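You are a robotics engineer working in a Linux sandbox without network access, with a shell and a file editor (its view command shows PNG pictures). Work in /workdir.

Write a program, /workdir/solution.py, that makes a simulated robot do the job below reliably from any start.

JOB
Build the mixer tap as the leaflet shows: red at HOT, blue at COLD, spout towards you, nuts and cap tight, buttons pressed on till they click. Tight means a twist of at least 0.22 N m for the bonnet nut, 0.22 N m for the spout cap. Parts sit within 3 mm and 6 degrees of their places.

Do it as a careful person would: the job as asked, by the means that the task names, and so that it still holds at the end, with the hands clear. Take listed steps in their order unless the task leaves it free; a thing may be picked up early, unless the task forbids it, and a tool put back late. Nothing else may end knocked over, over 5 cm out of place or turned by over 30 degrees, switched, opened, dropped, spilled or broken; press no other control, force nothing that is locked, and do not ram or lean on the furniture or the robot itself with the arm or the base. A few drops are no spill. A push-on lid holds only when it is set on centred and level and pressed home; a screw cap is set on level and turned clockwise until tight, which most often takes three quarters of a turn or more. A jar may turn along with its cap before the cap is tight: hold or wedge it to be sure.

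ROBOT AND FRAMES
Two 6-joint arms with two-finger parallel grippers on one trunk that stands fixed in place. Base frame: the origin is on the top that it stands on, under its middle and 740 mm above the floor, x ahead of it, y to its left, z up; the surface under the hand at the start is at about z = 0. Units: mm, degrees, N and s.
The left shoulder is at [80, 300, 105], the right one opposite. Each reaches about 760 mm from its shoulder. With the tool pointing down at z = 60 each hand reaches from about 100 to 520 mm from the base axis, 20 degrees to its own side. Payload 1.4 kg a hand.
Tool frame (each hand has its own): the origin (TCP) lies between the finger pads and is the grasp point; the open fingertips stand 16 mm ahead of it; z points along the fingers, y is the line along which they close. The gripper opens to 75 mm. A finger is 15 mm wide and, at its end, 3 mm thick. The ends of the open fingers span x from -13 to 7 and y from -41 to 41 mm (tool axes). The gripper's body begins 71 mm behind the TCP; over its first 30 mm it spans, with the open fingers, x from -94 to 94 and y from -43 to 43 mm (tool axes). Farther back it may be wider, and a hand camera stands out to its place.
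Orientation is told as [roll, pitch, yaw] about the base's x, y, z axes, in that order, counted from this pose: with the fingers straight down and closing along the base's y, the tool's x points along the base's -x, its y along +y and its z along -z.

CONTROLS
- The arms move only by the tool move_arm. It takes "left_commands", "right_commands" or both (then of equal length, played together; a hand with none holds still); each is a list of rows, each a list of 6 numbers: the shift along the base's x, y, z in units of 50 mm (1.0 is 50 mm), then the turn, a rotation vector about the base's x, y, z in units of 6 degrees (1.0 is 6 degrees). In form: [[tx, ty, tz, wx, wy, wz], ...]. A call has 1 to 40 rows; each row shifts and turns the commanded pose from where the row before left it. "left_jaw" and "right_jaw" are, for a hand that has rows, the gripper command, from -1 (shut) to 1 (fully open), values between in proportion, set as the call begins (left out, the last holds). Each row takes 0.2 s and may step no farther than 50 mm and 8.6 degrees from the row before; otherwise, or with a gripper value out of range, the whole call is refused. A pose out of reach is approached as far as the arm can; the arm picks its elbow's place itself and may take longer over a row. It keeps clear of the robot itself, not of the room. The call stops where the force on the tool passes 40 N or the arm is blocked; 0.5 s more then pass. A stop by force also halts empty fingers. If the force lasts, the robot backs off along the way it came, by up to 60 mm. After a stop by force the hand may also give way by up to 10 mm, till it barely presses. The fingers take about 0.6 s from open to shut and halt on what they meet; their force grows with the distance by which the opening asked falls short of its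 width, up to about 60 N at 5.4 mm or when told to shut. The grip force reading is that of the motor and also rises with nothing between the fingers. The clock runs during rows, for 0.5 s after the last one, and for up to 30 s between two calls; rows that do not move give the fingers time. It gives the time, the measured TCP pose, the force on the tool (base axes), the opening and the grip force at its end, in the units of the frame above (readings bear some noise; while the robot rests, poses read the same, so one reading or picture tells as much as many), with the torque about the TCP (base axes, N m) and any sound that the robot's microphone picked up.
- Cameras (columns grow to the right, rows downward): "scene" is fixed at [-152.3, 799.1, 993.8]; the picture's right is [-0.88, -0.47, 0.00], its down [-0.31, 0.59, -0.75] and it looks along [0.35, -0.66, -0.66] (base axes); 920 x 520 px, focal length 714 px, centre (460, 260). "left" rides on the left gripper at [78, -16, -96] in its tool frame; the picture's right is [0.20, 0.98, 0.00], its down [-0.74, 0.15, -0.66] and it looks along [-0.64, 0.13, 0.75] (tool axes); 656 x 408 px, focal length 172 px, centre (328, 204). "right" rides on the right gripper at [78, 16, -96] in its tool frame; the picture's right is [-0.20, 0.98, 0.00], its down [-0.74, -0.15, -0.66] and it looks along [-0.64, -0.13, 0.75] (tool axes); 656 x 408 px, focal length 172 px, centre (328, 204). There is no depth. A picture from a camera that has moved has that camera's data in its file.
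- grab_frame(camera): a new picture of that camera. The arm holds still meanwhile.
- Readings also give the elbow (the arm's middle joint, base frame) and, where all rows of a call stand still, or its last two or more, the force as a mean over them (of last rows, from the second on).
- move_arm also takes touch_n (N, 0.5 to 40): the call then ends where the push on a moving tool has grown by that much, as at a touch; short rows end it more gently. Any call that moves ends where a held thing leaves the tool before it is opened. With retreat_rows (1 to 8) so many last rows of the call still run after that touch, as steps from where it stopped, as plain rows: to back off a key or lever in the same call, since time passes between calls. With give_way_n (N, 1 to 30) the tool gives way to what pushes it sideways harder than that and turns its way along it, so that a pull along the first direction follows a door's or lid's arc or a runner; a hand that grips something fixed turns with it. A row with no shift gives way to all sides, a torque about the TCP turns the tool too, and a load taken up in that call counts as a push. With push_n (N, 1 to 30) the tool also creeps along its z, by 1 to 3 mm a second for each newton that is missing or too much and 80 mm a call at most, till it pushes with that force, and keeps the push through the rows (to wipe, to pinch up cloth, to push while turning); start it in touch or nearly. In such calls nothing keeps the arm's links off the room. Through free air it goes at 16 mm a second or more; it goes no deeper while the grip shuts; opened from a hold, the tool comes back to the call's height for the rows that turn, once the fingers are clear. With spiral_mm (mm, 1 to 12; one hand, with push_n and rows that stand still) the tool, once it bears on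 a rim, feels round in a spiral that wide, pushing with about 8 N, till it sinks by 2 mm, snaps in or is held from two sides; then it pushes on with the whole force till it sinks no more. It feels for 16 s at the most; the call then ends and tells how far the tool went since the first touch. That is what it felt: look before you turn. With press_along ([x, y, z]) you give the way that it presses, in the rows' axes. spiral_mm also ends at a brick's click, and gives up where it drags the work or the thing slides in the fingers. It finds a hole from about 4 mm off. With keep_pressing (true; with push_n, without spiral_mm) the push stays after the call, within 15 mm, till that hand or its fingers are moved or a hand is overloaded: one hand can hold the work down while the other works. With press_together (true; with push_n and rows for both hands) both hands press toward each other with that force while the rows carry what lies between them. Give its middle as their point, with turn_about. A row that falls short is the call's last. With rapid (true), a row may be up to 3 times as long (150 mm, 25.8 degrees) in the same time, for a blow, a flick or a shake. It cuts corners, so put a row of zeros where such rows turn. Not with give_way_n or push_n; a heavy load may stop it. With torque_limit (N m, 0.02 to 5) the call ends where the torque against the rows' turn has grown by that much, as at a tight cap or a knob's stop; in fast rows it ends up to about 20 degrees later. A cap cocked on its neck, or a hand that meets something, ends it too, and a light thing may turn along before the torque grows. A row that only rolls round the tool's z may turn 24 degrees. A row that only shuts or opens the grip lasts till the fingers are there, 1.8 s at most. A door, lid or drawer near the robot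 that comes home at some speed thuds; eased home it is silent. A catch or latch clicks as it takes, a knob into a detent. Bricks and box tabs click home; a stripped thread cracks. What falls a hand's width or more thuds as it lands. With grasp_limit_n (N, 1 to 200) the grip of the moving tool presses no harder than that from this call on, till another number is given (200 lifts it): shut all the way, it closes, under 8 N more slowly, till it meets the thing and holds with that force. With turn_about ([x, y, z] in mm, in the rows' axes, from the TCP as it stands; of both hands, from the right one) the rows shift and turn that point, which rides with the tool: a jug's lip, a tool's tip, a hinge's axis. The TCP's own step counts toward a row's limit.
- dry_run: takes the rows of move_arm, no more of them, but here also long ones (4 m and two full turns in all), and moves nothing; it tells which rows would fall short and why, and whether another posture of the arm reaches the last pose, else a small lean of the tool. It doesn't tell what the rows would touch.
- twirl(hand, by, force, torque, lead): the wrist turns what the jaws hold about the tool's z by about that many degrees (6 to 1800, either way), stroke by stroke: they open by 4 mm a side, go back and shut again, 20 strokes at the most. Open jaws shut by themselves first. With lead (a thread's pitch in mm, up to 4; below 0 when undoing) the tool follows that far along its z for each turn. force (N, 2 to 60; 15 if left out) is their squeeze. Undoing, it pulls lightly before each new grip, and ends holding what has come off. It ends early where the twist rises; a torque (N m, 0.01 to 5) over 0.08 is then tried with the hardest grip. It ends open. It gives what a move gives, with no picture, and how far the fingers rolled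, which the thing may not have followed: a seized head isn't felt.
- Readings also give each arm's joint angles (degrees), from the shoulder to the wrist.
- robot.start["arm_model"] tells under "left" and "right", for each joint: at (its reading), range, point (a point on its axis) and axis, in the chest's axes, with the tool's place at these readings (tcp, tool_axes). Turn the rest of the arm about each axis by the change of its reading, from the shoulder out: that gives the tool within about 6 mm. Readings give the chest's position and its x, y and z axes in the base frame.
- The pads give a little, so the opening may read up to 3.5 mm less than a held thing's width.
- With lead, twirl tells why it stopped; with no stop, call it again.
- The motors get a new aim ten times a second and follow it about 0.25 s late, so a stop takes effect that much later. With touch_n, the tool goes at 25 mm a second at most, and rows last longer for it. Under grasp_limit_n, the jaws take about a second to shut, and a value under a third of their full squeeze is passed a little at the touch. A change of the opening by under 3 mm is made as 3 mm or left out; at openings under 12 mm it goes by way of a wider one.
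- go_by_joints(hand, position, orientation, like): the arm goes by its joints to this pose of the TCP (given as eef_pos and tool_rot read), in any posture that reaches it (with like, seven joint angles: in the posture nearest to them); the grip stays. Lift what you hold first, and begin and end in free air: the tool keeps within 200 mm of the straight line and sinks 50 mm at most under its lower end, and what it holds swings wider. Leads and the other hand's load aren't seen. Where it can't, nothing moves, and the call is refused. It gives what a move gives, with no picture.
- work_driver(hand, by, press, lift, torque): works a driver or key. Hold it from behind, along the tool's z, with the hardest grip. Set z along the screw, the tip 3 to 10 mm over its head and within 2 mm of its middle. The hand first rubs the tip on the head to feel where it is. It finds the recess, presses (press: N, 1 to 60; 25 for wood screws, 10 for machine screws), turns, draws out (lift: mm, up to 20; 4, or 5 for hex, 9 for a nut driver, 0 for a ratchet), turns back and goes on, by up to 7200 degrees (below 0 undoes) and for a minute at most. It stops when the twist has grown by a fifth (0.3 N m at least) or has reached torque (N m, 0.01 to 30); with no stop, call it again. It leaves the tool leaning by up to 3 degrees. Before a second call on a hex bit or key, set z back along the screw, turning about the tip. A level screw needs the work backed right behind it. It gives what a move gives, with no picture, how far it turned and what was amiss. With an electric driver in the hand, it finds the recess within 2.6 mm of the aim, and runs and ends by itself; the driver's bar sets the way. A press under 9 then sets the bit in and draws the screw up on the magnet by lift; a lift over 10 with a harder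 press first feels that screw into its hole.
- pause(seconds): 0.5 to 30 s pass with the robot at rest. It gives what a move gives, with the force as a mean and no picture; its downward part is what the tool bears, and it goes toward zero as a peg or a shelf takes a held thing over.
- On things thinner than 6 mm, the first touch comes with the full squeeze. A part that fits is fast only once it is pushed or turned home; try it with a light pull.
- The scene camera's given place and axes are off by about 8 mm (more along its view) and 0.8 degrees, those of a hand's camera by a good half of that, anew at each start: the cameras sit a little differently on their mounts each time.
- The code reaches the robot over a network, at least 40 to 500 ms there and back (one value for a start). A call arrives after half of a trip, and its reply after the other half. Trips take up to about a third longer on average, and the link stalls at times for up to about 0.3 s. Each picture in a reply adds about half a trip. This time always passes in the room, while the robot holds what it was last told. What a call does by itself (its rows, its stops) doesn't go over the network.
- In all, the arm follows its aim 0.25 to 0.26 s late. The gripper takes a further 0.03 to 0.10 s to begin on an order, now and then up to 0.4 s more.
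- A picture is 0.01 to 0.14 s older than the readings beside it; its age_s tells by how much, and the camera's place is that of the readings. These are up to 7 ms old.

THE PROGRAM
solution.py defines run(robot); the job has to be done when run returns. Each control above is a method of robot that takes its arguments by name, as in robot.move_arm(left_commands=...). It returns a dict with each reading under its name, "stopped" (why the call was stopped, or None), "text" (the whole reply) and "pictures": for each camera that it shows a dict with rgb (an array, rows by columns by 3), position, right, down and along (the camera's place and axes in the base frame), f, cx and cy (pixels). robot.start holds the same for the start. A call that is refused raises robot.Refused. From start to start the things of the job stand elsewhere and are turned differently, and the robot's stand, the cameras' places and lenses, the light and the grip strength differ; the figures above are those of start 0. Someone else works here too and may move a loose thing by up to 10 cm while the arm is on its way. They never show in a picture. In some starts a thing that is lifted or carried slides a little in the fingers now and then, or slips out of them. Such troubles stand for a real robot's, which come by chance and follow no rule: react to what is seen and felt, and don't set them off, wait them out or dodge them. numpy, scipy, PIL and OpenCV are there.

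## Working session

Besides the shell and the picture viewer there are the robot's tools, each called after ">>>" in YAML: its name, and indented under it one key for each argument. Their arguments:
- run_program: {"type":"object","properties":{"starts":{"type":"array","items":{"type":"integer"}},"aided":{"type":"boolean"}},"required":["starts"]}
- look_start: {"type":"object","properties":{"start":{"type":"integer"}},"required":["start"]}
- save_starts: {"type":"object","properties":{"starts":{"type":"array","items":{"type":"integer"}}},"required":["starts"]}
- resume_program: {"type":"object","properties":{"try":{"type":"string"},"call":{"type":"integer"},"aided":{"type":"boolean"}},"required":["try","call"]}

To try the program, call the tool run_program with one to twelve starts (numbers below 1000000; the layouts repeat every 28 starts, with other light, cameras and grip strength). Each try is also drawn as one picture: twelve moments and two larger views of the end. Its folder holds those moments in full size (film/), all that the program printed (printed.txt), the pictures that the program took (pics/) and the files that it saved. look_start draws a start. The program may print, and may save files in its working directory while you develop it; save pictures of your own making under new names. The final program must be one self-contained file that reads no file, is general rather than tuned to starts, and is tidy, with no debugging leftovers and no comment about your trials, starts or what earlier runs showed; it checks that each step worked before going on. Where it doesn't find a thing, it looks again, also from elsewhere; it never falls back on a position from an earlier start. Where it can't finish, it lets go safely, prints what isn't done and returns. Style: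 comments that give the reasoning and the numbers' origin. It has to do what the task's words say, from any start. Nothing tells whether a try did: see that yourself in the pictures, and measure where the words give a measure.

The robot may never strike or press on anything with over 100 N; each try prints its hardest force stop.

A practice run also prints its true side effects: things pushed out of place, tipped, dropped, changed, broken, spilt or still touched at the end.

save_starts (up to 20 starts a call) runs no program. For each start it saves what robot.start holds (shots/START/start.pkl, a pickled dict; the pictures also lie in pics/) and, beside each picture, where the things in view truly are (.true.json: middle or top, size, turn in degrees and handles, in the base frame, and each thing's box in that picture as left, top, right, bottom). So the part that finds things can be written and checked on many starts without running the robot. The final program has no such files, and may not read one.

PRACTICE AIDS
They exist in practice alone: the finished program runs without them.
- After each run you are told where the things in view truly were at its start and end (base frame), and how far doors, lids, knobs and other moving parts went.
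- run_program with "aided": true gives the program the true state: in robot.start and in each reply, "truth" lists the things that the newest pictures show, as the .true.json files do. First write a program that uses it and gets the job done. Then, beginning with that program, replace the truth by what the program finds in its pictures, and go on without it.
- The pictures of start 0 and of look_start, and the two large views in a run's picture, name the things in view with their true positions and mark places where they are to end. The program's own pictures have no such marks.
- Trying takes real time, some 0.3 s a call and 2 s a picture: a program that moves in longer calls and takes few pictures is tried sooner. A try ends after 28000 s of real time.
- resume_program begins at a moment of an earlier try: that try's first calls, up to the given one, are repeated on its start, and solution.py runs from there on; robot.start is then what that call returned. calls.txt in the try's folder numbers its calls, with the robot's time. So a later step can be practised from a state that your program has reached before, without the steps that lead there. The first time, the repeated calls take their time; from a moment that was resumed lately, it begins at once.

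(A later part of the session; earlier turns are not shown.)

```bash
cd /workdir && cat src/60_job.py
```

```text
# ---------------------------------------------------------------------------- the job

class Kind(NamedTuple):
    """How a kind of part is found, held and mounted; lengths in mm."""
    stands: float    # height of its foot as it is laid out
    width: float     # between the fingers
    tips: float      # height of the fingertips over its foot: low to hold it, high to let it in
    lean: float      # degrees that the hand may lean and still hold it well
    gates: tuple     # heights of its foot at which it meets a post or a stem
    lowest: float = 0       # and at which the fingers can take it no farther
    headings: tuple = (0,)  # to try in the search; a round part needs but one


STEM_TOP = 113
LONG, POINTED = tuple(range(0, 180, 4)), tuple(range(0, 360, 4))
KINDS = {  # in the order of the search: large and plain things first
    "base plate": Kind(14, 55, -3, 25, (MIDDLE_TOP, SIDE_TOP), 34.5, LONG),
    "deck cover": Kind(0, 58, 4, 25, (MIDDLE_TOP, SIDE_TOP), 0, LONG),
    "spout": Kind(8, 41, 4, 30, (MIDDLE_TOP,), 0, POINTED),
    "bell cover": Kind(0, 51, 8, 25, (STEM_TOP, 80)),
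    "tap knob": Kind(0, 43, 5, 35, (STEM_TOP,)),
    "spout cap": Kind(0, 40, 3, 20, (MIDDLE_TOP,), MIDDLE_TOP - 3),
    "bonnet nut": Kind(0, 39, 2.5, 15, (STEM_TOP - 10, SIDE_TOP), SIDE_TOP - 3),
    "bearing ring": Kind(0, 41, 1.5, 15, (MIDDLE_TOP,)),
    "hot cartridge": Kind(6, 10, 34, 35, (SIDE_TOP,)),
    "cold cartridge": Kind(6, 10, 34, 35, (SIDE_TOP,)),
    "diverter": Kind(6, 15, 16, 35, (MIDDLE_TOP,), 95),
    "hot button": Kind(0, 20, 2.5, 10, (STEM_TOP,)),
    "cold button": Kind(0, 20, 2.5, 10, (STEM_TOP,)),
    "valve seat": Kind(0, 19, 4.5, 10, (SIDE_TOP,), 70.7),
}
SCREWED = ("bonnet nut", "spout cap")

# The leaflet's steps: the part, its post and the height of its foot when it is home.
HOT, MIDDLE, COLD = PITCH, 0.0, -PITCH
LEAFLET = [("base plate", MIDDLE, BOARD), ("deck cover", MIDDLE, 35.3),
           ("valve seat", HOT, 38), ("valve seat", COLD, 38),
           ("hot cartridge", HOT, 48), ("cold cartridge", COLD, 48),
           ("bonnet nut", HOT, 65), ("bonnet nut", COLD, 65),
           ("bell cover", HOT, 51), ("bell cover", COLD, 51),
           ("tap knob", HOT, 84), ("tap knob", COLD, 84),
           ("hot button", HOT, 108.5), ("cold button", COLD, 108.5),
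           ("diverter", MIDDLE, 80.5), ("bearing ring", MIDDLE, 51), ("spout", MIDDLE, 59),
           ("bearing ring", MIDDLE, 92), ("spout cap", MIDDLE, 100)]

# Places (x, y, z), yaws and leans from which the hands' cameras cover the table, well above
# the tallest post; the last of each is where that hand waits while the other one works.
ROUNDS = {
    "right": [((330, -200, 155), 0, 5), ((330, -90, 155), 45, 8), ((400, -20, 150), 25, 25),
              ((220, -60, 150), 20, 0), ((190, -220, 150), 10, 0), ((210, -370, 150), -20, 0),
              ((340, -370, 150), -15, 5), ((450, -340, 150), -10, 20), ((430, -190, 155), 10, 20),
              ((230, -300, 160), 0, 3)],
    "left": [((470, 170, 140), -10, 20), ((330, 200, 140), 0, 5), ((300, 60, 140), -50, 10),
             ((200, 190, 140), -10, 0), ((210, 410, 165), 30, 3)],
}


def grasp_pose(kind, p, yaw, lean):
    """The tool's pose for holding a part that stands at p, with the pads' last 5 mm on its axis."""
    R = attitude(yaw, lean)
    height = kind.tips + 5 * np.cos(lean * RAD) + 7 * np.sin(lean * RAD)  # a tip is 14 mm wide
    return p + height * UP - 11 * R[:, 2], R


class Job:
    def __init__(self, robot):
        self.scene = Scene()
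        self.right, self.left = (Arm(robot, self.scene, name) for name in ("right", "left"))
        self.body = self.scene.add("body", SHAPES["body"], swell=0)
        self.body.loose = False
        self.parts = [self.scene.add(name, SHAPES[name]) for name, _, _ in LEAFLET]
        self.ground = None

    # ------------------------------------------------------------------------ looking round

    def standing(self, but=None):
        return [thing for thing in self.scene.known() if thing.hand is None and thing is not but]

    def obstacles(self, but=None, apart_from=None):
        return Obstacles(relief(self.standing(but), self.ground, apart_from))

    def around(self, part):
        """What the hand has to keep clear of as it takes a part; the spout's own tube counts."""
        return self.obstacles(None, part.p) if part.name == "spout" else self.obstacles(part)

    def survey(self):
        scene, views = self.scene, []
        for arm in (self.right, self.left):
            arm.go(arm.line(np.r_[arm.p[:2] - (15, 0), 150], attitude(0, 8), 30), rest=0)
            for place, yaw, lean in ROUNDS[arm.name]:
                arm.go(arm.line(np.array(place, float), attitude(yaw, lean), 35), rest=3)
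                views.append(arm.look())
                if self.body.p is None:
                    self.find_body(views[-1])
            if self.body.p is None:
                raise Trouble("the tap's body is not to be seen")
        scene.pin(self.body)
        for _ in range(2):  # each part that is found places the cameras better for the rest
            for view in views:
                scene.absorb(view)
            search = Search(scene, views)
            for name in KINDS:
                for part in self.parts:
                    if part.name == name and part.p is None:
                        self.find(part, search, (KINDS[name].stands,))
        for arm in (self.right, self.left):
            arm.note(arm.reply)
        self.ground = furniture(search, self.standing())

    def find_body(self, view):
        """The red and the blue label tell roughly where the body is; its edges do the rest."""
        headings = [turn(angle * UP) for angle in range(-45, 46, 3)]
        found = Search(self.scene, [view]).by_colour(self.body.shape, 0, headings, 1.0)
        if found and found[0][0] > 0.6:
            self.scene.put(self.body, *found[0][1:], (25, 25, 0, 0, 0, 6))
            self.scene.absorb(view)

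    def find(self, part, search, heights):
        attitudes = [turn(angle * UP) for angle in KINDS[part.name].headings]
        taken = relief(self.standing(part))
        found = [guess for z in heights for guess in search.candidates(part.shape, z, attitudes, taken < z + 3)]
        found = [guess for guess in found if guess[0] > 0.45 and guess[1] > 0.33]
        if found:
            self.scene.put(part, *max(found, key=lambda guess: guess[0] * guess[1] ** 2)[2:], (2, 2, 0.2, 0, 0, 1))
        return part.p is not None

    def seek(self, part):
        """Looks for a part from several sides round where it was lost, then all over the table."""
        near = part.last_place
        arm = self.right if near[1] < 130 else self.left
        close = []
        for yaw, lean in ((0, 10), (50, 10), (-50, 10)):
            yaw += arm.bearing(near)
            out = near - arm.chain.points[0]
            back = max(0, np.linalg.norm(out[:2]) - 400) * turn(arm.bearing(near) * UP)[:, 0]
            close.append((arm, np.r_[(near - back)[:2], 145], yaw, lean + 10))
        far = [(hand, np.array(place, float), yaw, lean) for hand in (self.right, self.left)
               for place, yaw, lean in ROUNDS[hand.name]]
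        views = []
        for arm, place, yaw, lean in close + far:
            R = attitude(yaw, lean)
            if (arm.joints_for(place, R) is None
                    or self.obstacles().clearance(arm.cloud(75) @ R.T + place) < 5):
                continue
            self.travel(arm, place, R, 75)
            views.append(arm.look())
            if len(views) > 1 and self.find(part, Search(self.scene, views), {0, KINDS[part.name].stands}):
                for view in views:
                    self.scene.absorb(view)
                for hand in (self.right, self.left):
                    hand.note(hand.reply)
                return
        raise Trouble(f"the {part.name} is nowhere to be seen")

    def lose(self, part):
        part.last_place, part.p, part.hand, part.loose = part.pose()[0], None, None, True

    # ------------------------------------------------------------------------ planning

    def holds(self, arm, kind, p, heights, yaws, lean, obstacles, spare):
        """The cheapest yaw at which the hand fits round a part at p and reaches all the heights."""
        options = []
        for yaw in yaws:
            at, R = grasp_pose(kind, p, yaw, lean)
            room = obstacles.clearance(hand_cloud(arm.side, min(75, kind.width + spare)) @ R.T + at)
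            if room >= 0:
                options.append((60 / (room + 1.5) + abs(wrapped(yaw - arm.bearing(p))) / 20, yaw))
        for cost, yaw in sorted(options):
            at, R = grasp_pose(kind, p, yaw, lean)
            if all(arm.joints_for(at + up * UP, R, margin=3) is not None for up in heights):
                return cost, yaw
        return None

    def plan(self, arm, part, p, R, rise):
        """The cheapest way for a hand to take a part and set it down at the pose p, R,
        coming from so many mm above: (cost, lean, yaw at the taking, yaw at the setting down)."""
        kind, best = KINDS[part.name], None
        here, there = self.around(part), self.obstacles(part, p)
        for lean in range(0, int(kind.lean) + 1, 5):
            if best and best[0] < lean / 2:
                break
            if kind.headings == (0,):
                choices = [(range(-120, 151, 15), range(-120, 151, 15))]
            else:
                turns = (90, -90) if kind.headings == LONG else range(-40, 41, 10)
                goals = (heading(R), heading(R) + 180) if kind.headings == LONG else (heading(R),)
                choices = [([heading(part.R) + by], [goal + by]) for by in turns for goal in goals]
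            for takes, puts in choices:
                take = self.holds(arm, kind, part.p, (0, self.hover(part)), takes, lean, here, 10)
                put = take and self.holds(arm, kind, p, (0, rise), puts, lean, there, 8)
                if put and (best is None or take[0] + put[0] + lean / 2 < best[0]):
                    best = (take[0] + put[0] + lean / 2, lean, take[1], put[1])
        return best

    @staticmethod
    def hover(part):
        """How far above its grasp the hand has its fingertips clear of the part."""
        cloud = part.shape.cloud
        return cloud[np.linalg.norm(cloud[:, :2], axis=1) < 35, 2].max() - KINDS[part.name].tips + 8

    def relay_spot(self, part):
        """A clear spot on the table between the two arms."""
        free = (relief(self.standing(part), self.ground) == 0).astype(np.uint8)
        room = cv2.distanceTransform(free, cv2.DIST_L2, 5) * CELL
        merit = np.minimum(room, 55) - 0.25 * np.linalg.norm(GRID - (240, 0), axis=2)
        return np.r_[GRID[np.unravel_index(merit.argmax(), merit.shape)], 0]

    # ------------------------------------------------------------------------ taking

    def travel(self, arm, p, R, opening=None):
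        self.park(self.left if arm is self.right else self.right)
        arm.go(arm.route(p, R, self.obstacles(), opening), rest=2, opening=opening)

    def park(self, arm):
        place, yaw, lean = ROUNDS[arm.name][-1]
        if np.linalg.norm(arm.p - place) > 25:
            arm.go(arm.route(np.array(place, float), attitude(yaw, lean), self.obstacles()))

    def watch(self, arm):
        """Takes a picture, and gives up the place of any loose part near by that it doesn't show."""
        view = arm.look()
        gone = [thing for thing, marks in view.sight.items()
                if thing.loose and thing.hand is None and thing.support < 0.27
                and len(marks) > 20 and np.linalg.norm(thing.p - view.eye) < 300]
        for thing in gone:
            self.lose(thing)
        if gone:
            raise Trouble(f"the {gone[0].name} is not where it was")

    def take(self, arm, part, lean, yaw):
        kind, scene = KINDS[part.name], self.scene
        yaw -= heading(part.R)

        def pose(up=0.0):
            return grasp_pose(kind, part.p + up * UP, yaw + heading(part.R), lean)

        top, room = self.hover(part), self.around(part)
        for spare in (22, 16, 10):
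            opening = min(75, kind.width + spare)
            if room.clearance(hand_cloud(arm.side, opening) @ pose()[1].T + pose()[0]) >= 5:
                break
        self.travel(arm, *pose(top), opening)
        self.watch(arm)
        if (part.support or 0) < 0.35:
            self.lose(part)
            raise Trouble(f"the {part.name} is not where it was")
        arm.settle(*pose(top), within=spare / 4 - 1, tries=2)
        arm.go(arm.line(*pose(2.5), 10))
        self.watch(arm)
        arm.settle(*pose(), within=0.8)
        p, R = (part.p - arm.p) @ arm.R, arm.R.T @ part.R
        arm.send([], rest=5, opening=0, grasp_limit_n=200 if part.name == "spout" else 40)
        if abs(arm.opening + 1.5 - kind.width) > 4:
            arm.send([], rest=4, opening=opening)
            raise Trouble(f"the fingers did not close on the {part.name}")
        # The pads centre the part and square it to themselves.
        R = aligning(R[:, 2], R[:, 2] * (1, 0, 1)) @ R
        if kind.headings == LONG:
            R = aligning(R[:, 0], np.array([0, np.sign(R[1, 0]), 0])) @ R
        scene.put(part, p * (1, 0, 1), R, (1, 0.4, 0.6, 0.5, 1.5, 0.7), arm)
        arm.load, part.firm = part, 0
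        arm.go(arm.line(arm.p + 15 * UP, arm.R, 6), rest=1)
        arm.look()
        part.firm = max(part.support or 0, 0.5)

    def over(self, arm, yaw, lean, p, R):
        """The tool's pose that brings the part it holds to the pose p, R."""
        part, tool = arm.load, attitude(yaw, lean)
        tool = aligning(tool @ part.R[:, 2], UP) @ tool
        headings = KINDS[part.name].headings
        if headings != (0,):
            off = wrapped(heading(R) - heading(tool @ part.R))
            tool = turn(wrapped(2 * off) / 2 * UP) @ tool
        return p - tool @ part.p, tool

    def let_go(self, arm):
        part = arm.load
        p, R = part.pose()
        arm.load = None
        arm.send([], rest=4, opening=min(75, KINDS[part.name].width + 10))
        self.scene.put(part, p, R, (1, 1, 2, 1, 1, 1))

    def withdraw(self, arm, part):
        tips = (arm.p + 16 * arm.R[:, 2])[2]
        up = max(8, part.p[2] + KINDS[part.name].tips + self.hover(part) + 2 - tips)
        arm.go(arm.line(arm.p + up * UP, arm.R, 10))

    def set_down(self, arm, spot, yaw, lean):
        part = arm.load
        R = part.pose()[1]
        self.travel(arm, *self.over(arm, yaw, lean, spot + 12 * UP, R))
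        arm.look()
        arm.touch(*self.over(arm, yaw, lean, spot - 4 * UP, R), 6)
        self.let_go(arm)
        self.scene.put(part, part.p * (1, 1, 0), turn(heading(part.R) * UP), (2, 2, 0.2, 0, 0, 1))
        self.withdraw(arm, part)
        self.watch(arm)

    def relay(self, part):
        spot = self.relay_spot(part)
        plans = [(self.plan(arm, part, spot, part.R, 15), arm) for arm in (self.left, self.right)]
        plans = [(plan, arm) for plan, arm in plans if plan]
        if not plans:
            raise Trouble(f"neither hand can take the {part.name}")
        (_, lean, take, put), arm = min(plans, key=lambda pair: pair[0])
        self.take(arm, part, lean, take)
        self.set_down(arm, spot, put, lean)

    # ------------------------------------------------------------------------ mounting

    def insert(self, axis, depth, yaw, lean):
        """Threads the part in the right hand on to its post and takes it down to a height."""
        arm = self.right
        part, gates = arm.load, KINDS[arm.load.name].gates

        def pose(z):
            return self.over(arm, yaw, lean, axis + z * UP, self.body.R)

        def foot():
            return part.pose()[0] - axis

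        def align(z):
            for _ in range(3):
                arm.look()
                if np.linalg.norm(foot()[:2]) < 0.5 and foot()[2] < z + 6:
                    break
                arm.settle(*pose(z), within=0.4, tries=2)

        self.travel(arm, *pose(max(gates[0], STEM_TOP * (part.name == "bonnet nut")) + 9))
        for gate in gates:
            goal = max(gate - 7, depth - 4 * (depth != KINDS[part.name].lowest or part.name in SCREWED))
            if foot()[2] > gate + 15:
                if gate == gates[0]:
                    align(foot()[2] - 3)
                arm.touch(*pose(gate + 5), 10)
            for attempt in range(4):
                align(gate + 3)
                arm.touch(*pose(goal), 8)
                arm.look()
                if foot()[2] > gate - 2 and attempt != 0:
                    arm.feel_in()
                    arm.look()
                if foot()[2] < gate - 2:
                    break
                arm.go(arm.line(*pose(gate + 4), 4))
            else:
                raise Trouble(f"the {part.name} does not go on its post")
        if foot()[2] > depth + 1:
            arm.touch(*pose(depth - 5 * (depth != KINDS[part.name].lowest)), 12)
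            arm.look()
        if foot()[2] > depth + 2.5:
            raise Trouble(f"the {part.name} sticks on its post")

    def tighten(self, part, axis, home):
        arm, kind = self.right, KINDS[part.name]
        for _ in range(8):
            arm.look()
            arm.settle(*grasp_pose(kind, axis + (part.p[2] + 1.5) * UP, heading(arm.R), 0), within=0.8)
            reply = arm.call("twirl", hand=arm.name, by=360, force=25, torque=0.35, lead=2)
            arm.order, arm.in_step = arm.read, False
            self.scene.put(part, axis + max(home, part.p[2] - 2) * UP, np.eye(3), (0.5, 0.5, 1.5, 0.5, 0.5, 0))
            if "torque asked" in reply["text"]:
                return
        raise Trouble(f"the {part.name} does not get tight")

    def press(self, part):
        """Presses a button on with the shut fingertips."""
        arm = self.right
        R = attitude(heading(arm.R), 5)
        arm.send([], rest=5, opening=0, grasp_limit_n=15)
        arm.look()
        arm.settle(part.p + 15 * UP - 16 * R[:, 2], R)
        for force in (20, 30):
            arm.touch(part.p + 7 * UP - 16 * R[:, 2], R, 4)
            reply = arm.call("move_arm", right_commands=[[0] * 6] * 8, push_n=force)
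            arm.order, arm.in_step = arm.read, False
            arm.go(arm.line(arm.p + 12 * UP, R, 4))
            if "click" in reply["text"]:
                break
        arm.send([], rest=4, opening=50)

    def mount(self, part, post, home):
        kind, arm, body = KINDS[part.name], self.right, self.body
        axis, depth = body.p + body.R @ (0, post, 0), max(home, kind.lowest)
        goal = axis + depth * UP, body.R, max(kind.gates[0], STEM_TOP * (part.name == "bonnet nut")) + 9 - depth
        plan = self.plan(arm, part, *goal)
        if plan is None:
            self.relay(part)
            plan = self.plan(arm, part, *goal)
        if plan is None:
            raise Trouble(f"the hand finds no way to mount the {part.name}")
        _, lean, take, put = plan
        self.take(arm, part, lean, take)
        self.insert(axis, depth, put, lean)
        self.let_go(arm)
        part.loose = False
        if part.name in SCREWED:
            self.tighten(part, axis, home)
        elif depth > home:
            self.scene.put(part, axis + home * UP, turn(heading(part.R) * UP), (1, 1, 3, 1, 1, 1))
        self.withdraw(arm, part)
        if "button" in part.name:
            self.press(part)
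        arm.look()

    def recover(self):
        """Brings both hands back to a known state after a trouble."""
        for arm in (self.right, self.left):
            part = arm.load
            if part and arm.finger_force < 3:
                arm.load = None
                self.lose(part)
            elif part:
                self.set_down(arm, self.relay_spot(part), heading(arm.R), 0)

    def do(self, part, post, home):
        for _ in range(5):
            try:
                self.recover()
                for other in self.parts:
                    if other.p is None:
                        self.seek(other)
                return self.mount(part, post, home)
            except Trouble as trouble:
                print(f"Trouble: {trouble}.")
        raise Trouble(f"the {part.name} could not be mounted")

    def build(self):
        self.survey()
        for part, (_, post, home) in zip(self.parts, LEAFLET):
            self.do(part, post, home)
        self.park(self.right)


def run(robot):
    Job(robot).build()
```

```bash
cd /workdir && cat src/30_vision.py
```

```text
# ---------------------------------------------------------------------------- seeing

def sample(image, uv):
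    """Bilinear look-up at the pixel positions uv (two leading axes), zero outside."""
    return cv2.remap(image, uv.astype(np.float32), None, cv2.INTER_LINEAR)


class Thing:
    """A shape with a pose: in the base frame or, while it is held, in its hand's tool frame."""

    def __init__(self, name, shape, p=None, R=np.eye(3)):
        self.name, self.shape, self.p, self.R, self.hand = name, shape, p, R, None
        self.slots = self.swell_slot = None  # where the scene keeps its uncertainty
        self.swell = 0.0       # share by which light and blur make it look larger than it is
        self.last_place = np.array([300.0, -100.0, 0.0])
        self.loose = True      # someone may move it, and it may slip
        self.support = None    # share of its edges that the last picture showed, if in view
        self.firm = 1.0        # the same in the first picture since it last shifted in the hand

    def pose(self):
        if self.hand is None:
            return self.p, self.R
        return self.hand.p + self.hand.R @ self.p, self.hand.R @ self.R

    def middle(self):
        p, R = self.pose()
        return p + R @ self.shape.middle


class Model:
    """How far an arm's readings are from the truth; the pictures teach it."""
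    OFFSET, SLACK, SAG = slice(0, 6), slice(6, 12), slice(12, 18)
    SHIFT, TILT, MOUNT = slice(18, 21), slice(21, 23), slice(23, 29)
    # Spreads in mm and degrees, from fitting camera poses to pictures of known things.
    # Slack is the part of a joint's error that changes from move to move.
    PLAY = np.array([0.1, 0.12, 0.12, 0.25, 0.25, 0.25])
    SPREAD = np.r_[1, 1, 1.5, 2.5, 2.5, 2.5, PLAY, 0, 1, 1, 2, 2, 0, 7, 5, 4, 0.7, 1.2,
                   4, 4, 4, 0.6, 0.6, 0.6]

    def __init__(self, scene, start, name):
        self.name, self.side = name, 1 if name == "right" else -1
        self.chain = Chain(start["arm_model"][name], np.array(start["chest position"]))
        self.errors, self.slots = np.zeros(len(self.SPREAD)), scene.reserve(self.SPREAD)
        self.fingers = scene.add(name + " fingers", hand_shape(self.side, 75), swell=0)
        self.fingers.p, self.fingers.hand, self.fingers.loose = np.zeros(3), self, False
        # The position readings have a bias that the cameras' places have not.
        self.bias = np.zeros(3)
        self.note(start)
        picture, (p, R) = start["pictures"][name], self.read
        self.lens = np.array([78.3, 16.3 * self.side, -96]), R.T @ camera_axes(picture)
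        self.bias = np.array(picture["position"]) - R @ self.lens[0] - p
        self.note(start)
        self.last_seen = self.q
        scene.hands.append(self)

    def note(self, reply):
        """Takes over a reply's readings."""
        angles = Rotation.from_euler("xyz", reply[self.name + "_tool_rot"], degrees=True)
        self.read = np.array(reply[self.name + "_eef_pos"]) + self.bias, angles.as_matrix() @ TOOL_DOWN
        listed = np.array(reply[self.name + "_joint angles"])[JOINTS]
        self.q = self.chain.inverse(*self.read, listed)[0]
        self.opening = reply[self.name + "_gripper_width"]
        self.finger_force = reply[self.name + "_finger_force"]
        self.force = np.array(reply[self.name + "_contact_force"])
        self.locate()

    def bent(self, q):
        """What to add to the joint readings q, and the levers of the hand's weight."""
        p, R, axes, points = self.chain.forward(q)
        levers = (np.cross(UP, p - 110 * R[:, 2] - points) * axes).sum(1) / 300
        e = self.errors
        return e[self.OFFSET] + e[self.SLACK] + e[self.SAG] * levers, levers

    def stand(self):
        """The turn and shift that take the arm's own frame to the world."""
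        tilt, foot = turn(np.r_[self.errors[self.TILT], 0]), self.chain.points[0]
        return tilt, foot - tilt @ foot + self.errors[self.SHIFT]

    def locate(self):
        """Works out the tool's true pose, and the motion that each error gives it."""
        bend, levers = self.bent(self.q)
        p, R, axes, points = self.chain.forward(self.q + bend)
        tilt, shift = self.stand()
        self.p, self.R = tilt @ p + shift, tilt @ R
        joints = twists(axes, points + shift)
        self.motions = np.hstack([joints, joints, joints * levers,
                                  free_twists(self.chain.points[0])[:, :5], np.zeros((6, 6))])

    def camera(self):
        mount = self.errors[self.MOUNT]
        return self.p + self.R @ (self.lens[0] + mount[:3]), self.R @ turn(mount[3:]) @ self.lens[1]


def camera_axes(picture):
    rough = np.array([picture["right"], picture["down"], picture["along"]]).T
    return Rotation.from_matrix(rough).as_matrix()


class View:
    """A hand camera's picture, prepared for finding edges."""

    def __init__(self, hand, picture):
        self.hand, self.rgb, self.focal = hand, picture["rgb"], picture["f"]
        self.centre = np.array([picture["cx"], picture["cy"]]) - 0.5
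        R = camera_axes(picture) @ hand.lens[1].T
        self.tcp = np.array(picture["position"]) - R @ hand.lens[0]
        self.q = hand.chain.inverse(self.tcp, R, hand.q)[0]
        self.opening, self.tint = hand.opening, None
        # Brightness and two colour differences, scaled to a common exposure.
        rgb = cv2.GaussianBlur(self.rgb.astype(np.float32), (0, 0), 0.7)
        rgb *= 150 / np.percentile(rgb[::4, ::4].mean(2), 80)
        self.image = cv2.transform(rgb, np.array([[1 / 3] * 3, [1.5, -1.5, 0], [0, 1.5, -1.5]]))
        # The edges' direction as a doubled angle, so that dark-to-light equals light-to-dark;
        # slopes well over 5 grey levels a pixel, twice the wood's grain, all count alike.
        smooth = cv2.GaussianBlur(self.image, (0, 0), 0.6)
        gx, gy = cv2.Sobel(smooth, -1, 1, 0) / 8, cv2.Sobel(smooth, -1, 0, 1) / 8
        xx, yy, xy = (gx * gx).sum(2), (gy * gy).sum(2), (gx * gy).sum(2)
        self.grain = np.dstack([xx - yy, 2 * xy]) / (xx + yy + 25)[..., None]

    def project(self, points):
        local = (points - self.eye) @ self.axes
        return local[..., :2] / np.maximum(local[..., 2:], 1) * self.focal + self.centre

    def normals(self, points, tangents):
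        """Where edge samples fall in the picture, and the edges' normals there."""
        uv = self.project(points)
        along = self.project(points + 0.2 * tangents) - uv
        along /= np.linalg.norm(along, axis=-1, keepdims=True) + 1e-9
        return uv, along[..., ::-1] * (1, -1)

    def pulls(self, points, normals):
        """n x 6: pixels that points move along the normals for a motion (shift, spin)."""
        local = (points - self.eye) @ self.axes
        outward = (normals * local[:, :2]).sum(1) / local[:, 2]
        pull = np.c_[normals, -outward] * (self.focal / local[:, 2:]) @ self.axes.T
        return np.hstack([pull, np.cross(points, pull)])

    def inside(self, points, border=4):
        uv = self.project(points)
        ahead = (points - self.eye) @ self.axes[:, 2] > 25
        return ahead & (np.abs(uv - self.centre) < self.centre - border).all(-1)

    def mask(self, things):
        """Notes which pixels are clear of these things, with a margin."""
        covered = np.zeros(self.rgb.shape[:2], np.uint8)
        for thing in things:
            p, R = thing.pose()
            for solid in thing.shape.solids:
                uv = np.clip(self.project(solid.corners @ R.T + p), -5000, 5000)
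                cv2.fillConvexPoly(covered, cv2.convexHull(uv.round().astype(np.int32)), 1)
        self.clear = 1 - cv2.dilate(covered, np.ones((7, 7))).astype(np.float32)

    def agreement(self, uv, normals):
        """From -1 to 1: how well the picture has edges with these normals at uv."""
        grain = sample(self.grain, uv)
        return (grain[..., 0] * (normals[..., 0] ** 2 - normals[..., 1] ** 2)
                + grain[..., 1] * 2 * normals[..., 0] * normals[..., 1])

    def nearest_edges(self, uv, normals, reach):
        """Pixels along each normal to the nearest clear edge, and a trust in it from 0 to 1."""
        steps = np.arange(-reach - 1.5, reach + 1.6, 0.5)
        profile = sample(self.image, uv[:, None] + steps[:, None] * normals[:, None])
        slope = np.linalg.norm(profile[:, 2:] - profile[:, :-2], axis=2)
        slope, steps = (slope[:, :-2] + 2 * slope[:, 1:-1] + slope[:, 2:]) / 4, steps[3:-3]
        before, here, after = slope[:, :-2], slope[:, 1:-1], slope[:, 2:]
        merit = ((here >= before) & (here > after)) * np.minimum(here, 15)
        merit = merit * np.exp(-0.5 * (steps / (0.6 * reach)) ** 2)
        best = np.arange(len(uv)), merit.argmax(1)
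        a, b, c = before[best], here[best], after[best]
        fine = np.clip(0.5 * (a - c) / np.minimum(a - 2 * b + c, -1e-6), -0.5, 0.5)
        return steps[best[1]] + 0.5 * fine, (merit[best] > 0) * np.clip((b - 2) / 5, 0, 1)


class Scene:
    """All poses and both arms' errors, with their joint uncertainty: a Kalman filter.

    Each picture is explained by the edges of the things that are known. That finds the
    camera, and so the fingers, among the things to some tenths of a millimetre, where the
    readings alone are off by a centimetre."""
    SLIDE = (1.5, 0.1, 2, 0.2, 3, 0.2)  # a held part can shift and turn only along the pads

    def __init__(self):
        self.cov = np.zeros((0, 0))
        self.things, self.hands = [], []

    def reserve(self, spread):
        first = len(self.cov)
        self.cov = np.pad(self.cov, (0, len(spread)))
        slots = slice(first, len(self.cov))
        self.loosen(slots, spread)
        return slots

    def loosen(self, slots, spread):
        self.cov[slots, slots] += np.diag(np.square(spread, dtype=float))

    def add(self, name, shape, swell=0.5):
        """A thing whose place isn't known yet; its edges may seem so many mm too far out."""
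        thing = Thing(name, shape)
        thing.slots = self.reserve(np.zeros(6))
        thing.swell_slot = self.reserve([swell / shape.size]).start
        self.things.append(thing)
        return thing

    def put(self, thing, p, R, spread, hand=None):
        """Gives a thing a fresh pose; the spread is in mm along, then degrees about, the axes."""
        thing.p, thing.R, thing.hand = np.array(p, float), R, hand
        self.cov[thing.slots], self.cov[:, thing.slots] = 0, 0
        self.loosen(thing.slots, spread)

    def pin(self, thing):
        """Lets a fixed thing define the frame from now on."""
        rows = self.cov[thing.slots]
        self.cov -= rows.T @ np.linalg.solve(rows[:, thing.slots] + 1e-6 * np.eye(6), rows)

    def known(self):
        return [thing for thing in self.things if thing.p is not None]

    def apply(self, step):
        for hand in self.hands:
            hand.errors += step[hand.slots]
            hand.locate()
        for thing in self.known():
            thing.p = thing.p + step[thing.slots][:3]
            thing.R = turn(step[thing.slots][3:]) @ thing.R
            thing.swell += step[thing.swell_slot]

    def motions(self, thing, view):
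        """6 x state: how each unknown moves the thing against the camera."""
        motions, hand = np.zeros((6, len(self.cov))), view.hand
        motions[:, thing.slots] = free_twists(thing.pose()[0], hand.R if thing.hand else np.eye(3))
        motions[:3, thing.swell_slot] = view.eye - thing.middle()  # larger looks like nearer
        if thing.hand is None:
            motions[:, hand.slots] = -hand.motions
        motions[:, hand.slots][:, hand.MOUNT] = -free_twists(view.eye, hand.R)
        return motions

    def hidden(self, points, view, things, owners=None):
        hidden = ~view.inside(points)
        for number, thing in enumerate(things):
            p, R = thing.pose()
            local, eye = (points - p) @ R, (view.eye - p) @ R
            # Edges lie on solids, so these shrink a little; but keep clear of the fingers' outline.
            grow = np.full(len(points), 0.5 if thing is view.hand.fingers else -0.6)
            if owners is not None:
                grow[owners == number] = -0.6
            for solid in thing.shape.solids:
                hidden |= solid.hides(local, eye, grow)
        return hidden

    def in_sight(self, view):
        """The edge samples that the camera should see, by thing, in the thing's frame."""
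        things = [t for t in self.known() if t.hand in (None, view.hand)]
        marks, points = [], []
        for thing in things:
            p, R = thing.pose()
            marks.append(thing.shape.edges((view.eye - p) @ R))
            points.append(marks[-1][:, :3] @ R.T + p)
        owners = np.concatenate([np.full(len(m), k) for k, m in enumerate(marks)])
        shown = ~self.hidden(np.vstack(points), view, things, owners)
        sight = {thing: marks[k][shown[owners == k]] for k, thing in enumerate(things)}
        if view.opening < 30 or any(t.hand and t.loose for t in things):
            del sight[view.hand.fingers]  # they cover each other, and bend on what they hold
        return {thing: marks for thing, marks in sight.items() if len(marks) >= 6}

    @staticmethod
    def drawn(thing, marks, view):
        p, R = thing.pose()
        points = marks[:, :3] @ R.T + p + thing.swell * (view.eye - thing.middle())
        return (points, *view.normals(points, marks[:, 3:6] @ R.T))

    def support(self, thing, marks, view):
        """The share of a thing's edge samples that have an edge of the picture under them."""
        _, uv, normals = self.drawn(thing, marks, view)
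        off, trust = view.nearest_edges(uv, normals, 1.5)
        along = view.agreement(uv[None], normals[None])[0]
        return np.mean((np.abs(off) < 0.9) & (trust > 0.3) & (along > 0.1))

    def patches(self, view, sight):
        """For each patch: its thing, its shift by the unknowns, and the shifts that match it."""
        found = []
        for thing, marks in sight.items():
            points, uv, normals = self.drawn(thing, marks, view)
            motions = self.motions(thing, view)
            for patch in np.unique(marks[marks[:, 6] >= 0, 6]):
                mine = marks[:, 6] == patch
                if mine.sum() < 6:
                    continue
                middle = points[mine].mean(0)
                shift = view.pulls(np.array([middle, middle]), np.eye(2)) @ motions
                reach = int(np.clip(3.5 * np.sqrt(np.trace(shift @ self.cov @ shift.T)), 4, 36))
                steps = np.arange(-reach, reach + 1.0)
                grid = np.stack(np.meshgrid(steps, steps), -1).reshape(-1, 2)
                score = view.agreement(grid[:, None] + uv[mine], normals[mine]).mean(1)
                square = score.reshape(len(steps), -1)
                peaks = np.flatnonzero(square == cv2.dilate(square, np.ones((5, 5))))
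                peaks = peaks[np.argsort(-score[peaks])[:10]]
                # Samples closer than 4 pixels repeat each other; clutter alone scores about 0.25.
                count = min(mine.sum() * view.focal / np.linalg.norm(middle - view.eye), mine.sum(), 40)
                spread = 0.6 * np.linalg.inv(normals[mine].T @ normals[mine] / mine.sum() + 0.005 * np.eye(2))
                found.append((thing, shift, grid[peaks], (score[peaks] - 0.25) * count, spread))
        return sorted(found, key=lambda patch: -patch[3][0])

    def match(self, view, sight):
        """The correction that best explains where the patches are, and the things it shows.

        A beam search: each patch that is matched narrows where the others may be."""
        patches = self.patches(view, sight)
        if not patches:
            return np.zeros(len(self.cov)), set()
        shifts = np.vstack([patch[1] for patch in patches])
        joint = shifts @ self.cov @ shifts.T
        for k, patch in enumerate(patches):
            joint[2 * k:2 * k + 2, 2 * k:2 * k + 2] += patch[4]
        beam = [(0.0, np.zeros(len(joint)), joint, {})]
        for k, (_, _, peaks, worth, spread) in enumerate(patches):
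            pair, grown = slice(2 * k, 2 * k + 2), list(beam)
            for score, mean, cov, picks in beam:
                inverse, off = np.linalg.inv(cov[pair, pair]), peaks - mean[pair]
                gain = (worth - 0.5 * ((off @ inverse) * off).sum(1)
                        + 0.5 * np.log(np.linalg.det(inverse @ spread)))
                lever = cov[:, pair] @ inverse
                for j in np.flatnonzero(gain > (-4 if len(picks) < 2 else 0))[:4]:
                    grown.append((score + gain[j], mean + lever @ off[j], cov - lever @ cov[pair],
                                  {**picks, k: peaks[j]}))
            beam = sorted(grown, key=lambda guess: -guess[0])[:16]
        picks = beam[0][3]
        if not picks:
            return np.zeros(len(self.cov)), set()
        rows = np.array([(2 * k, 2 * k + 1) for k in picks]).ravel()
        weights = np.linalg.solve(joint[np.ix_(rows, rows)], np.concatenate(list(picks.values())))
        return self.cov @ shifts[rows].T @ weights, {patches[k][0] for k in picks}

    def evidence(self, view, sight, reach):
        """Information matrix and vector that the edges give on the unknowns."""
        matrix, vector = np.zeros_like(self.cov), np.zeros(len(self.cov))
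        for thing, marks in sight.items():
            points, uv, normals = self.drawn(thing, marks, view)
            off, trust = view.nearest_edges(uv, normals, reach)
            pulls = view.pulls(points, normals)
            weight = trust / (1 + (off / (0.3 * reach)) ** 2) / 0.5 ** 2  # half a pixel a sample
            own, pull = (pulls.T * weight) @ pulls, (pulls.T * weight) @ off
            # Light and blur move all of a thing's edges alike, however many samples there are:
            # by about 0.2 pixels across the view, and in depth as if it were that much larger.
            middle = points.mean(0)
            depth = np.linalg.norm(middle - view.eye)
            size = np.linalg.norm(points - middle, axis=1).mean()
            blur = 0.2 * depth / view.focal
            common = free_twists(middle, aligning(UP, middle - view.eye)) * blur
            common *= np.r_[1, 1, max(1, depth / size / 2), np.full(3, 1 / size / RAD)]
            damp = np.linalg.inv(np.eye(6) + own @ common @ common.T)
            motions = self.motions(thing, view)
            matrix += motions.T @ damp @ own @ motions
            vector += motions.T @ damp @ pull
        return matrix, vector

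    def absorb(self, view):
        """Fits the scene to a picture and notes how well each thing in view showed."""
        hand = view.hand
        kept = np.exp(-np.abs(view.q - hand.last_seen).sum() / 40)  # slack changes as joints turn
        slack = np.arange(len(self.cov))[hand.slots][hand.SLACK]
        hand.errors[hand.SLACK] *= kept
        self.cov[slack] *= kept
        self.cov[:, slack] *= kept
        self.cov[slack, slack] += hand.PLAY ** 2 * (1.2 - kept ** 2)
        hand.q = hand.last_seen = view.q
        hand.fingers.shape = hand_shape(hand.side, round(view.opening, 1))

        def shift(step):
            self.apply(step)
            view.eye, view.axes = hand.camera()

        shift(np.zeros(len(self.cov)))
        sight = self.in_sight(view)
        slid = [thing for thing, marks in sight.items() if thing.hand and thing.loose
                and self.support(thing, marks, view) < 0.8 * thing.firm]
        for thing in slid:
            self.loosen(thing.slots, self.SLIDE)
        total, matched = self.match(view, sight)
        shift(total)
        view.sight = self.in_sight(view)
        used = {thing: marks for thing, marks in view.sight.items() if thing in matched}
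        for reach in (3, 2.5, 2, 2, 1.5, 1.5):
            matrix, vector = self.evidence(view, used, reach)
            gain = self.cov @ np.linalg.inv(np.eye(len(total)) + matrix @ self.cov)
            step = gain @ (vector + matrix @ total) - total
            shift(step)
            total = total + step
        self.cov = (gain + gain.T) / 2
        view.mask([thing for thing in self.known() if thing.hand is hand])
        for thing in self.things:
            thing.support = None
        for thing, marks in view.sight.items():
            thing.support = self.support(thing, marks, view)
        for thing in slid:
            thing.firm = max(thing.support or 0, 0.5)
```

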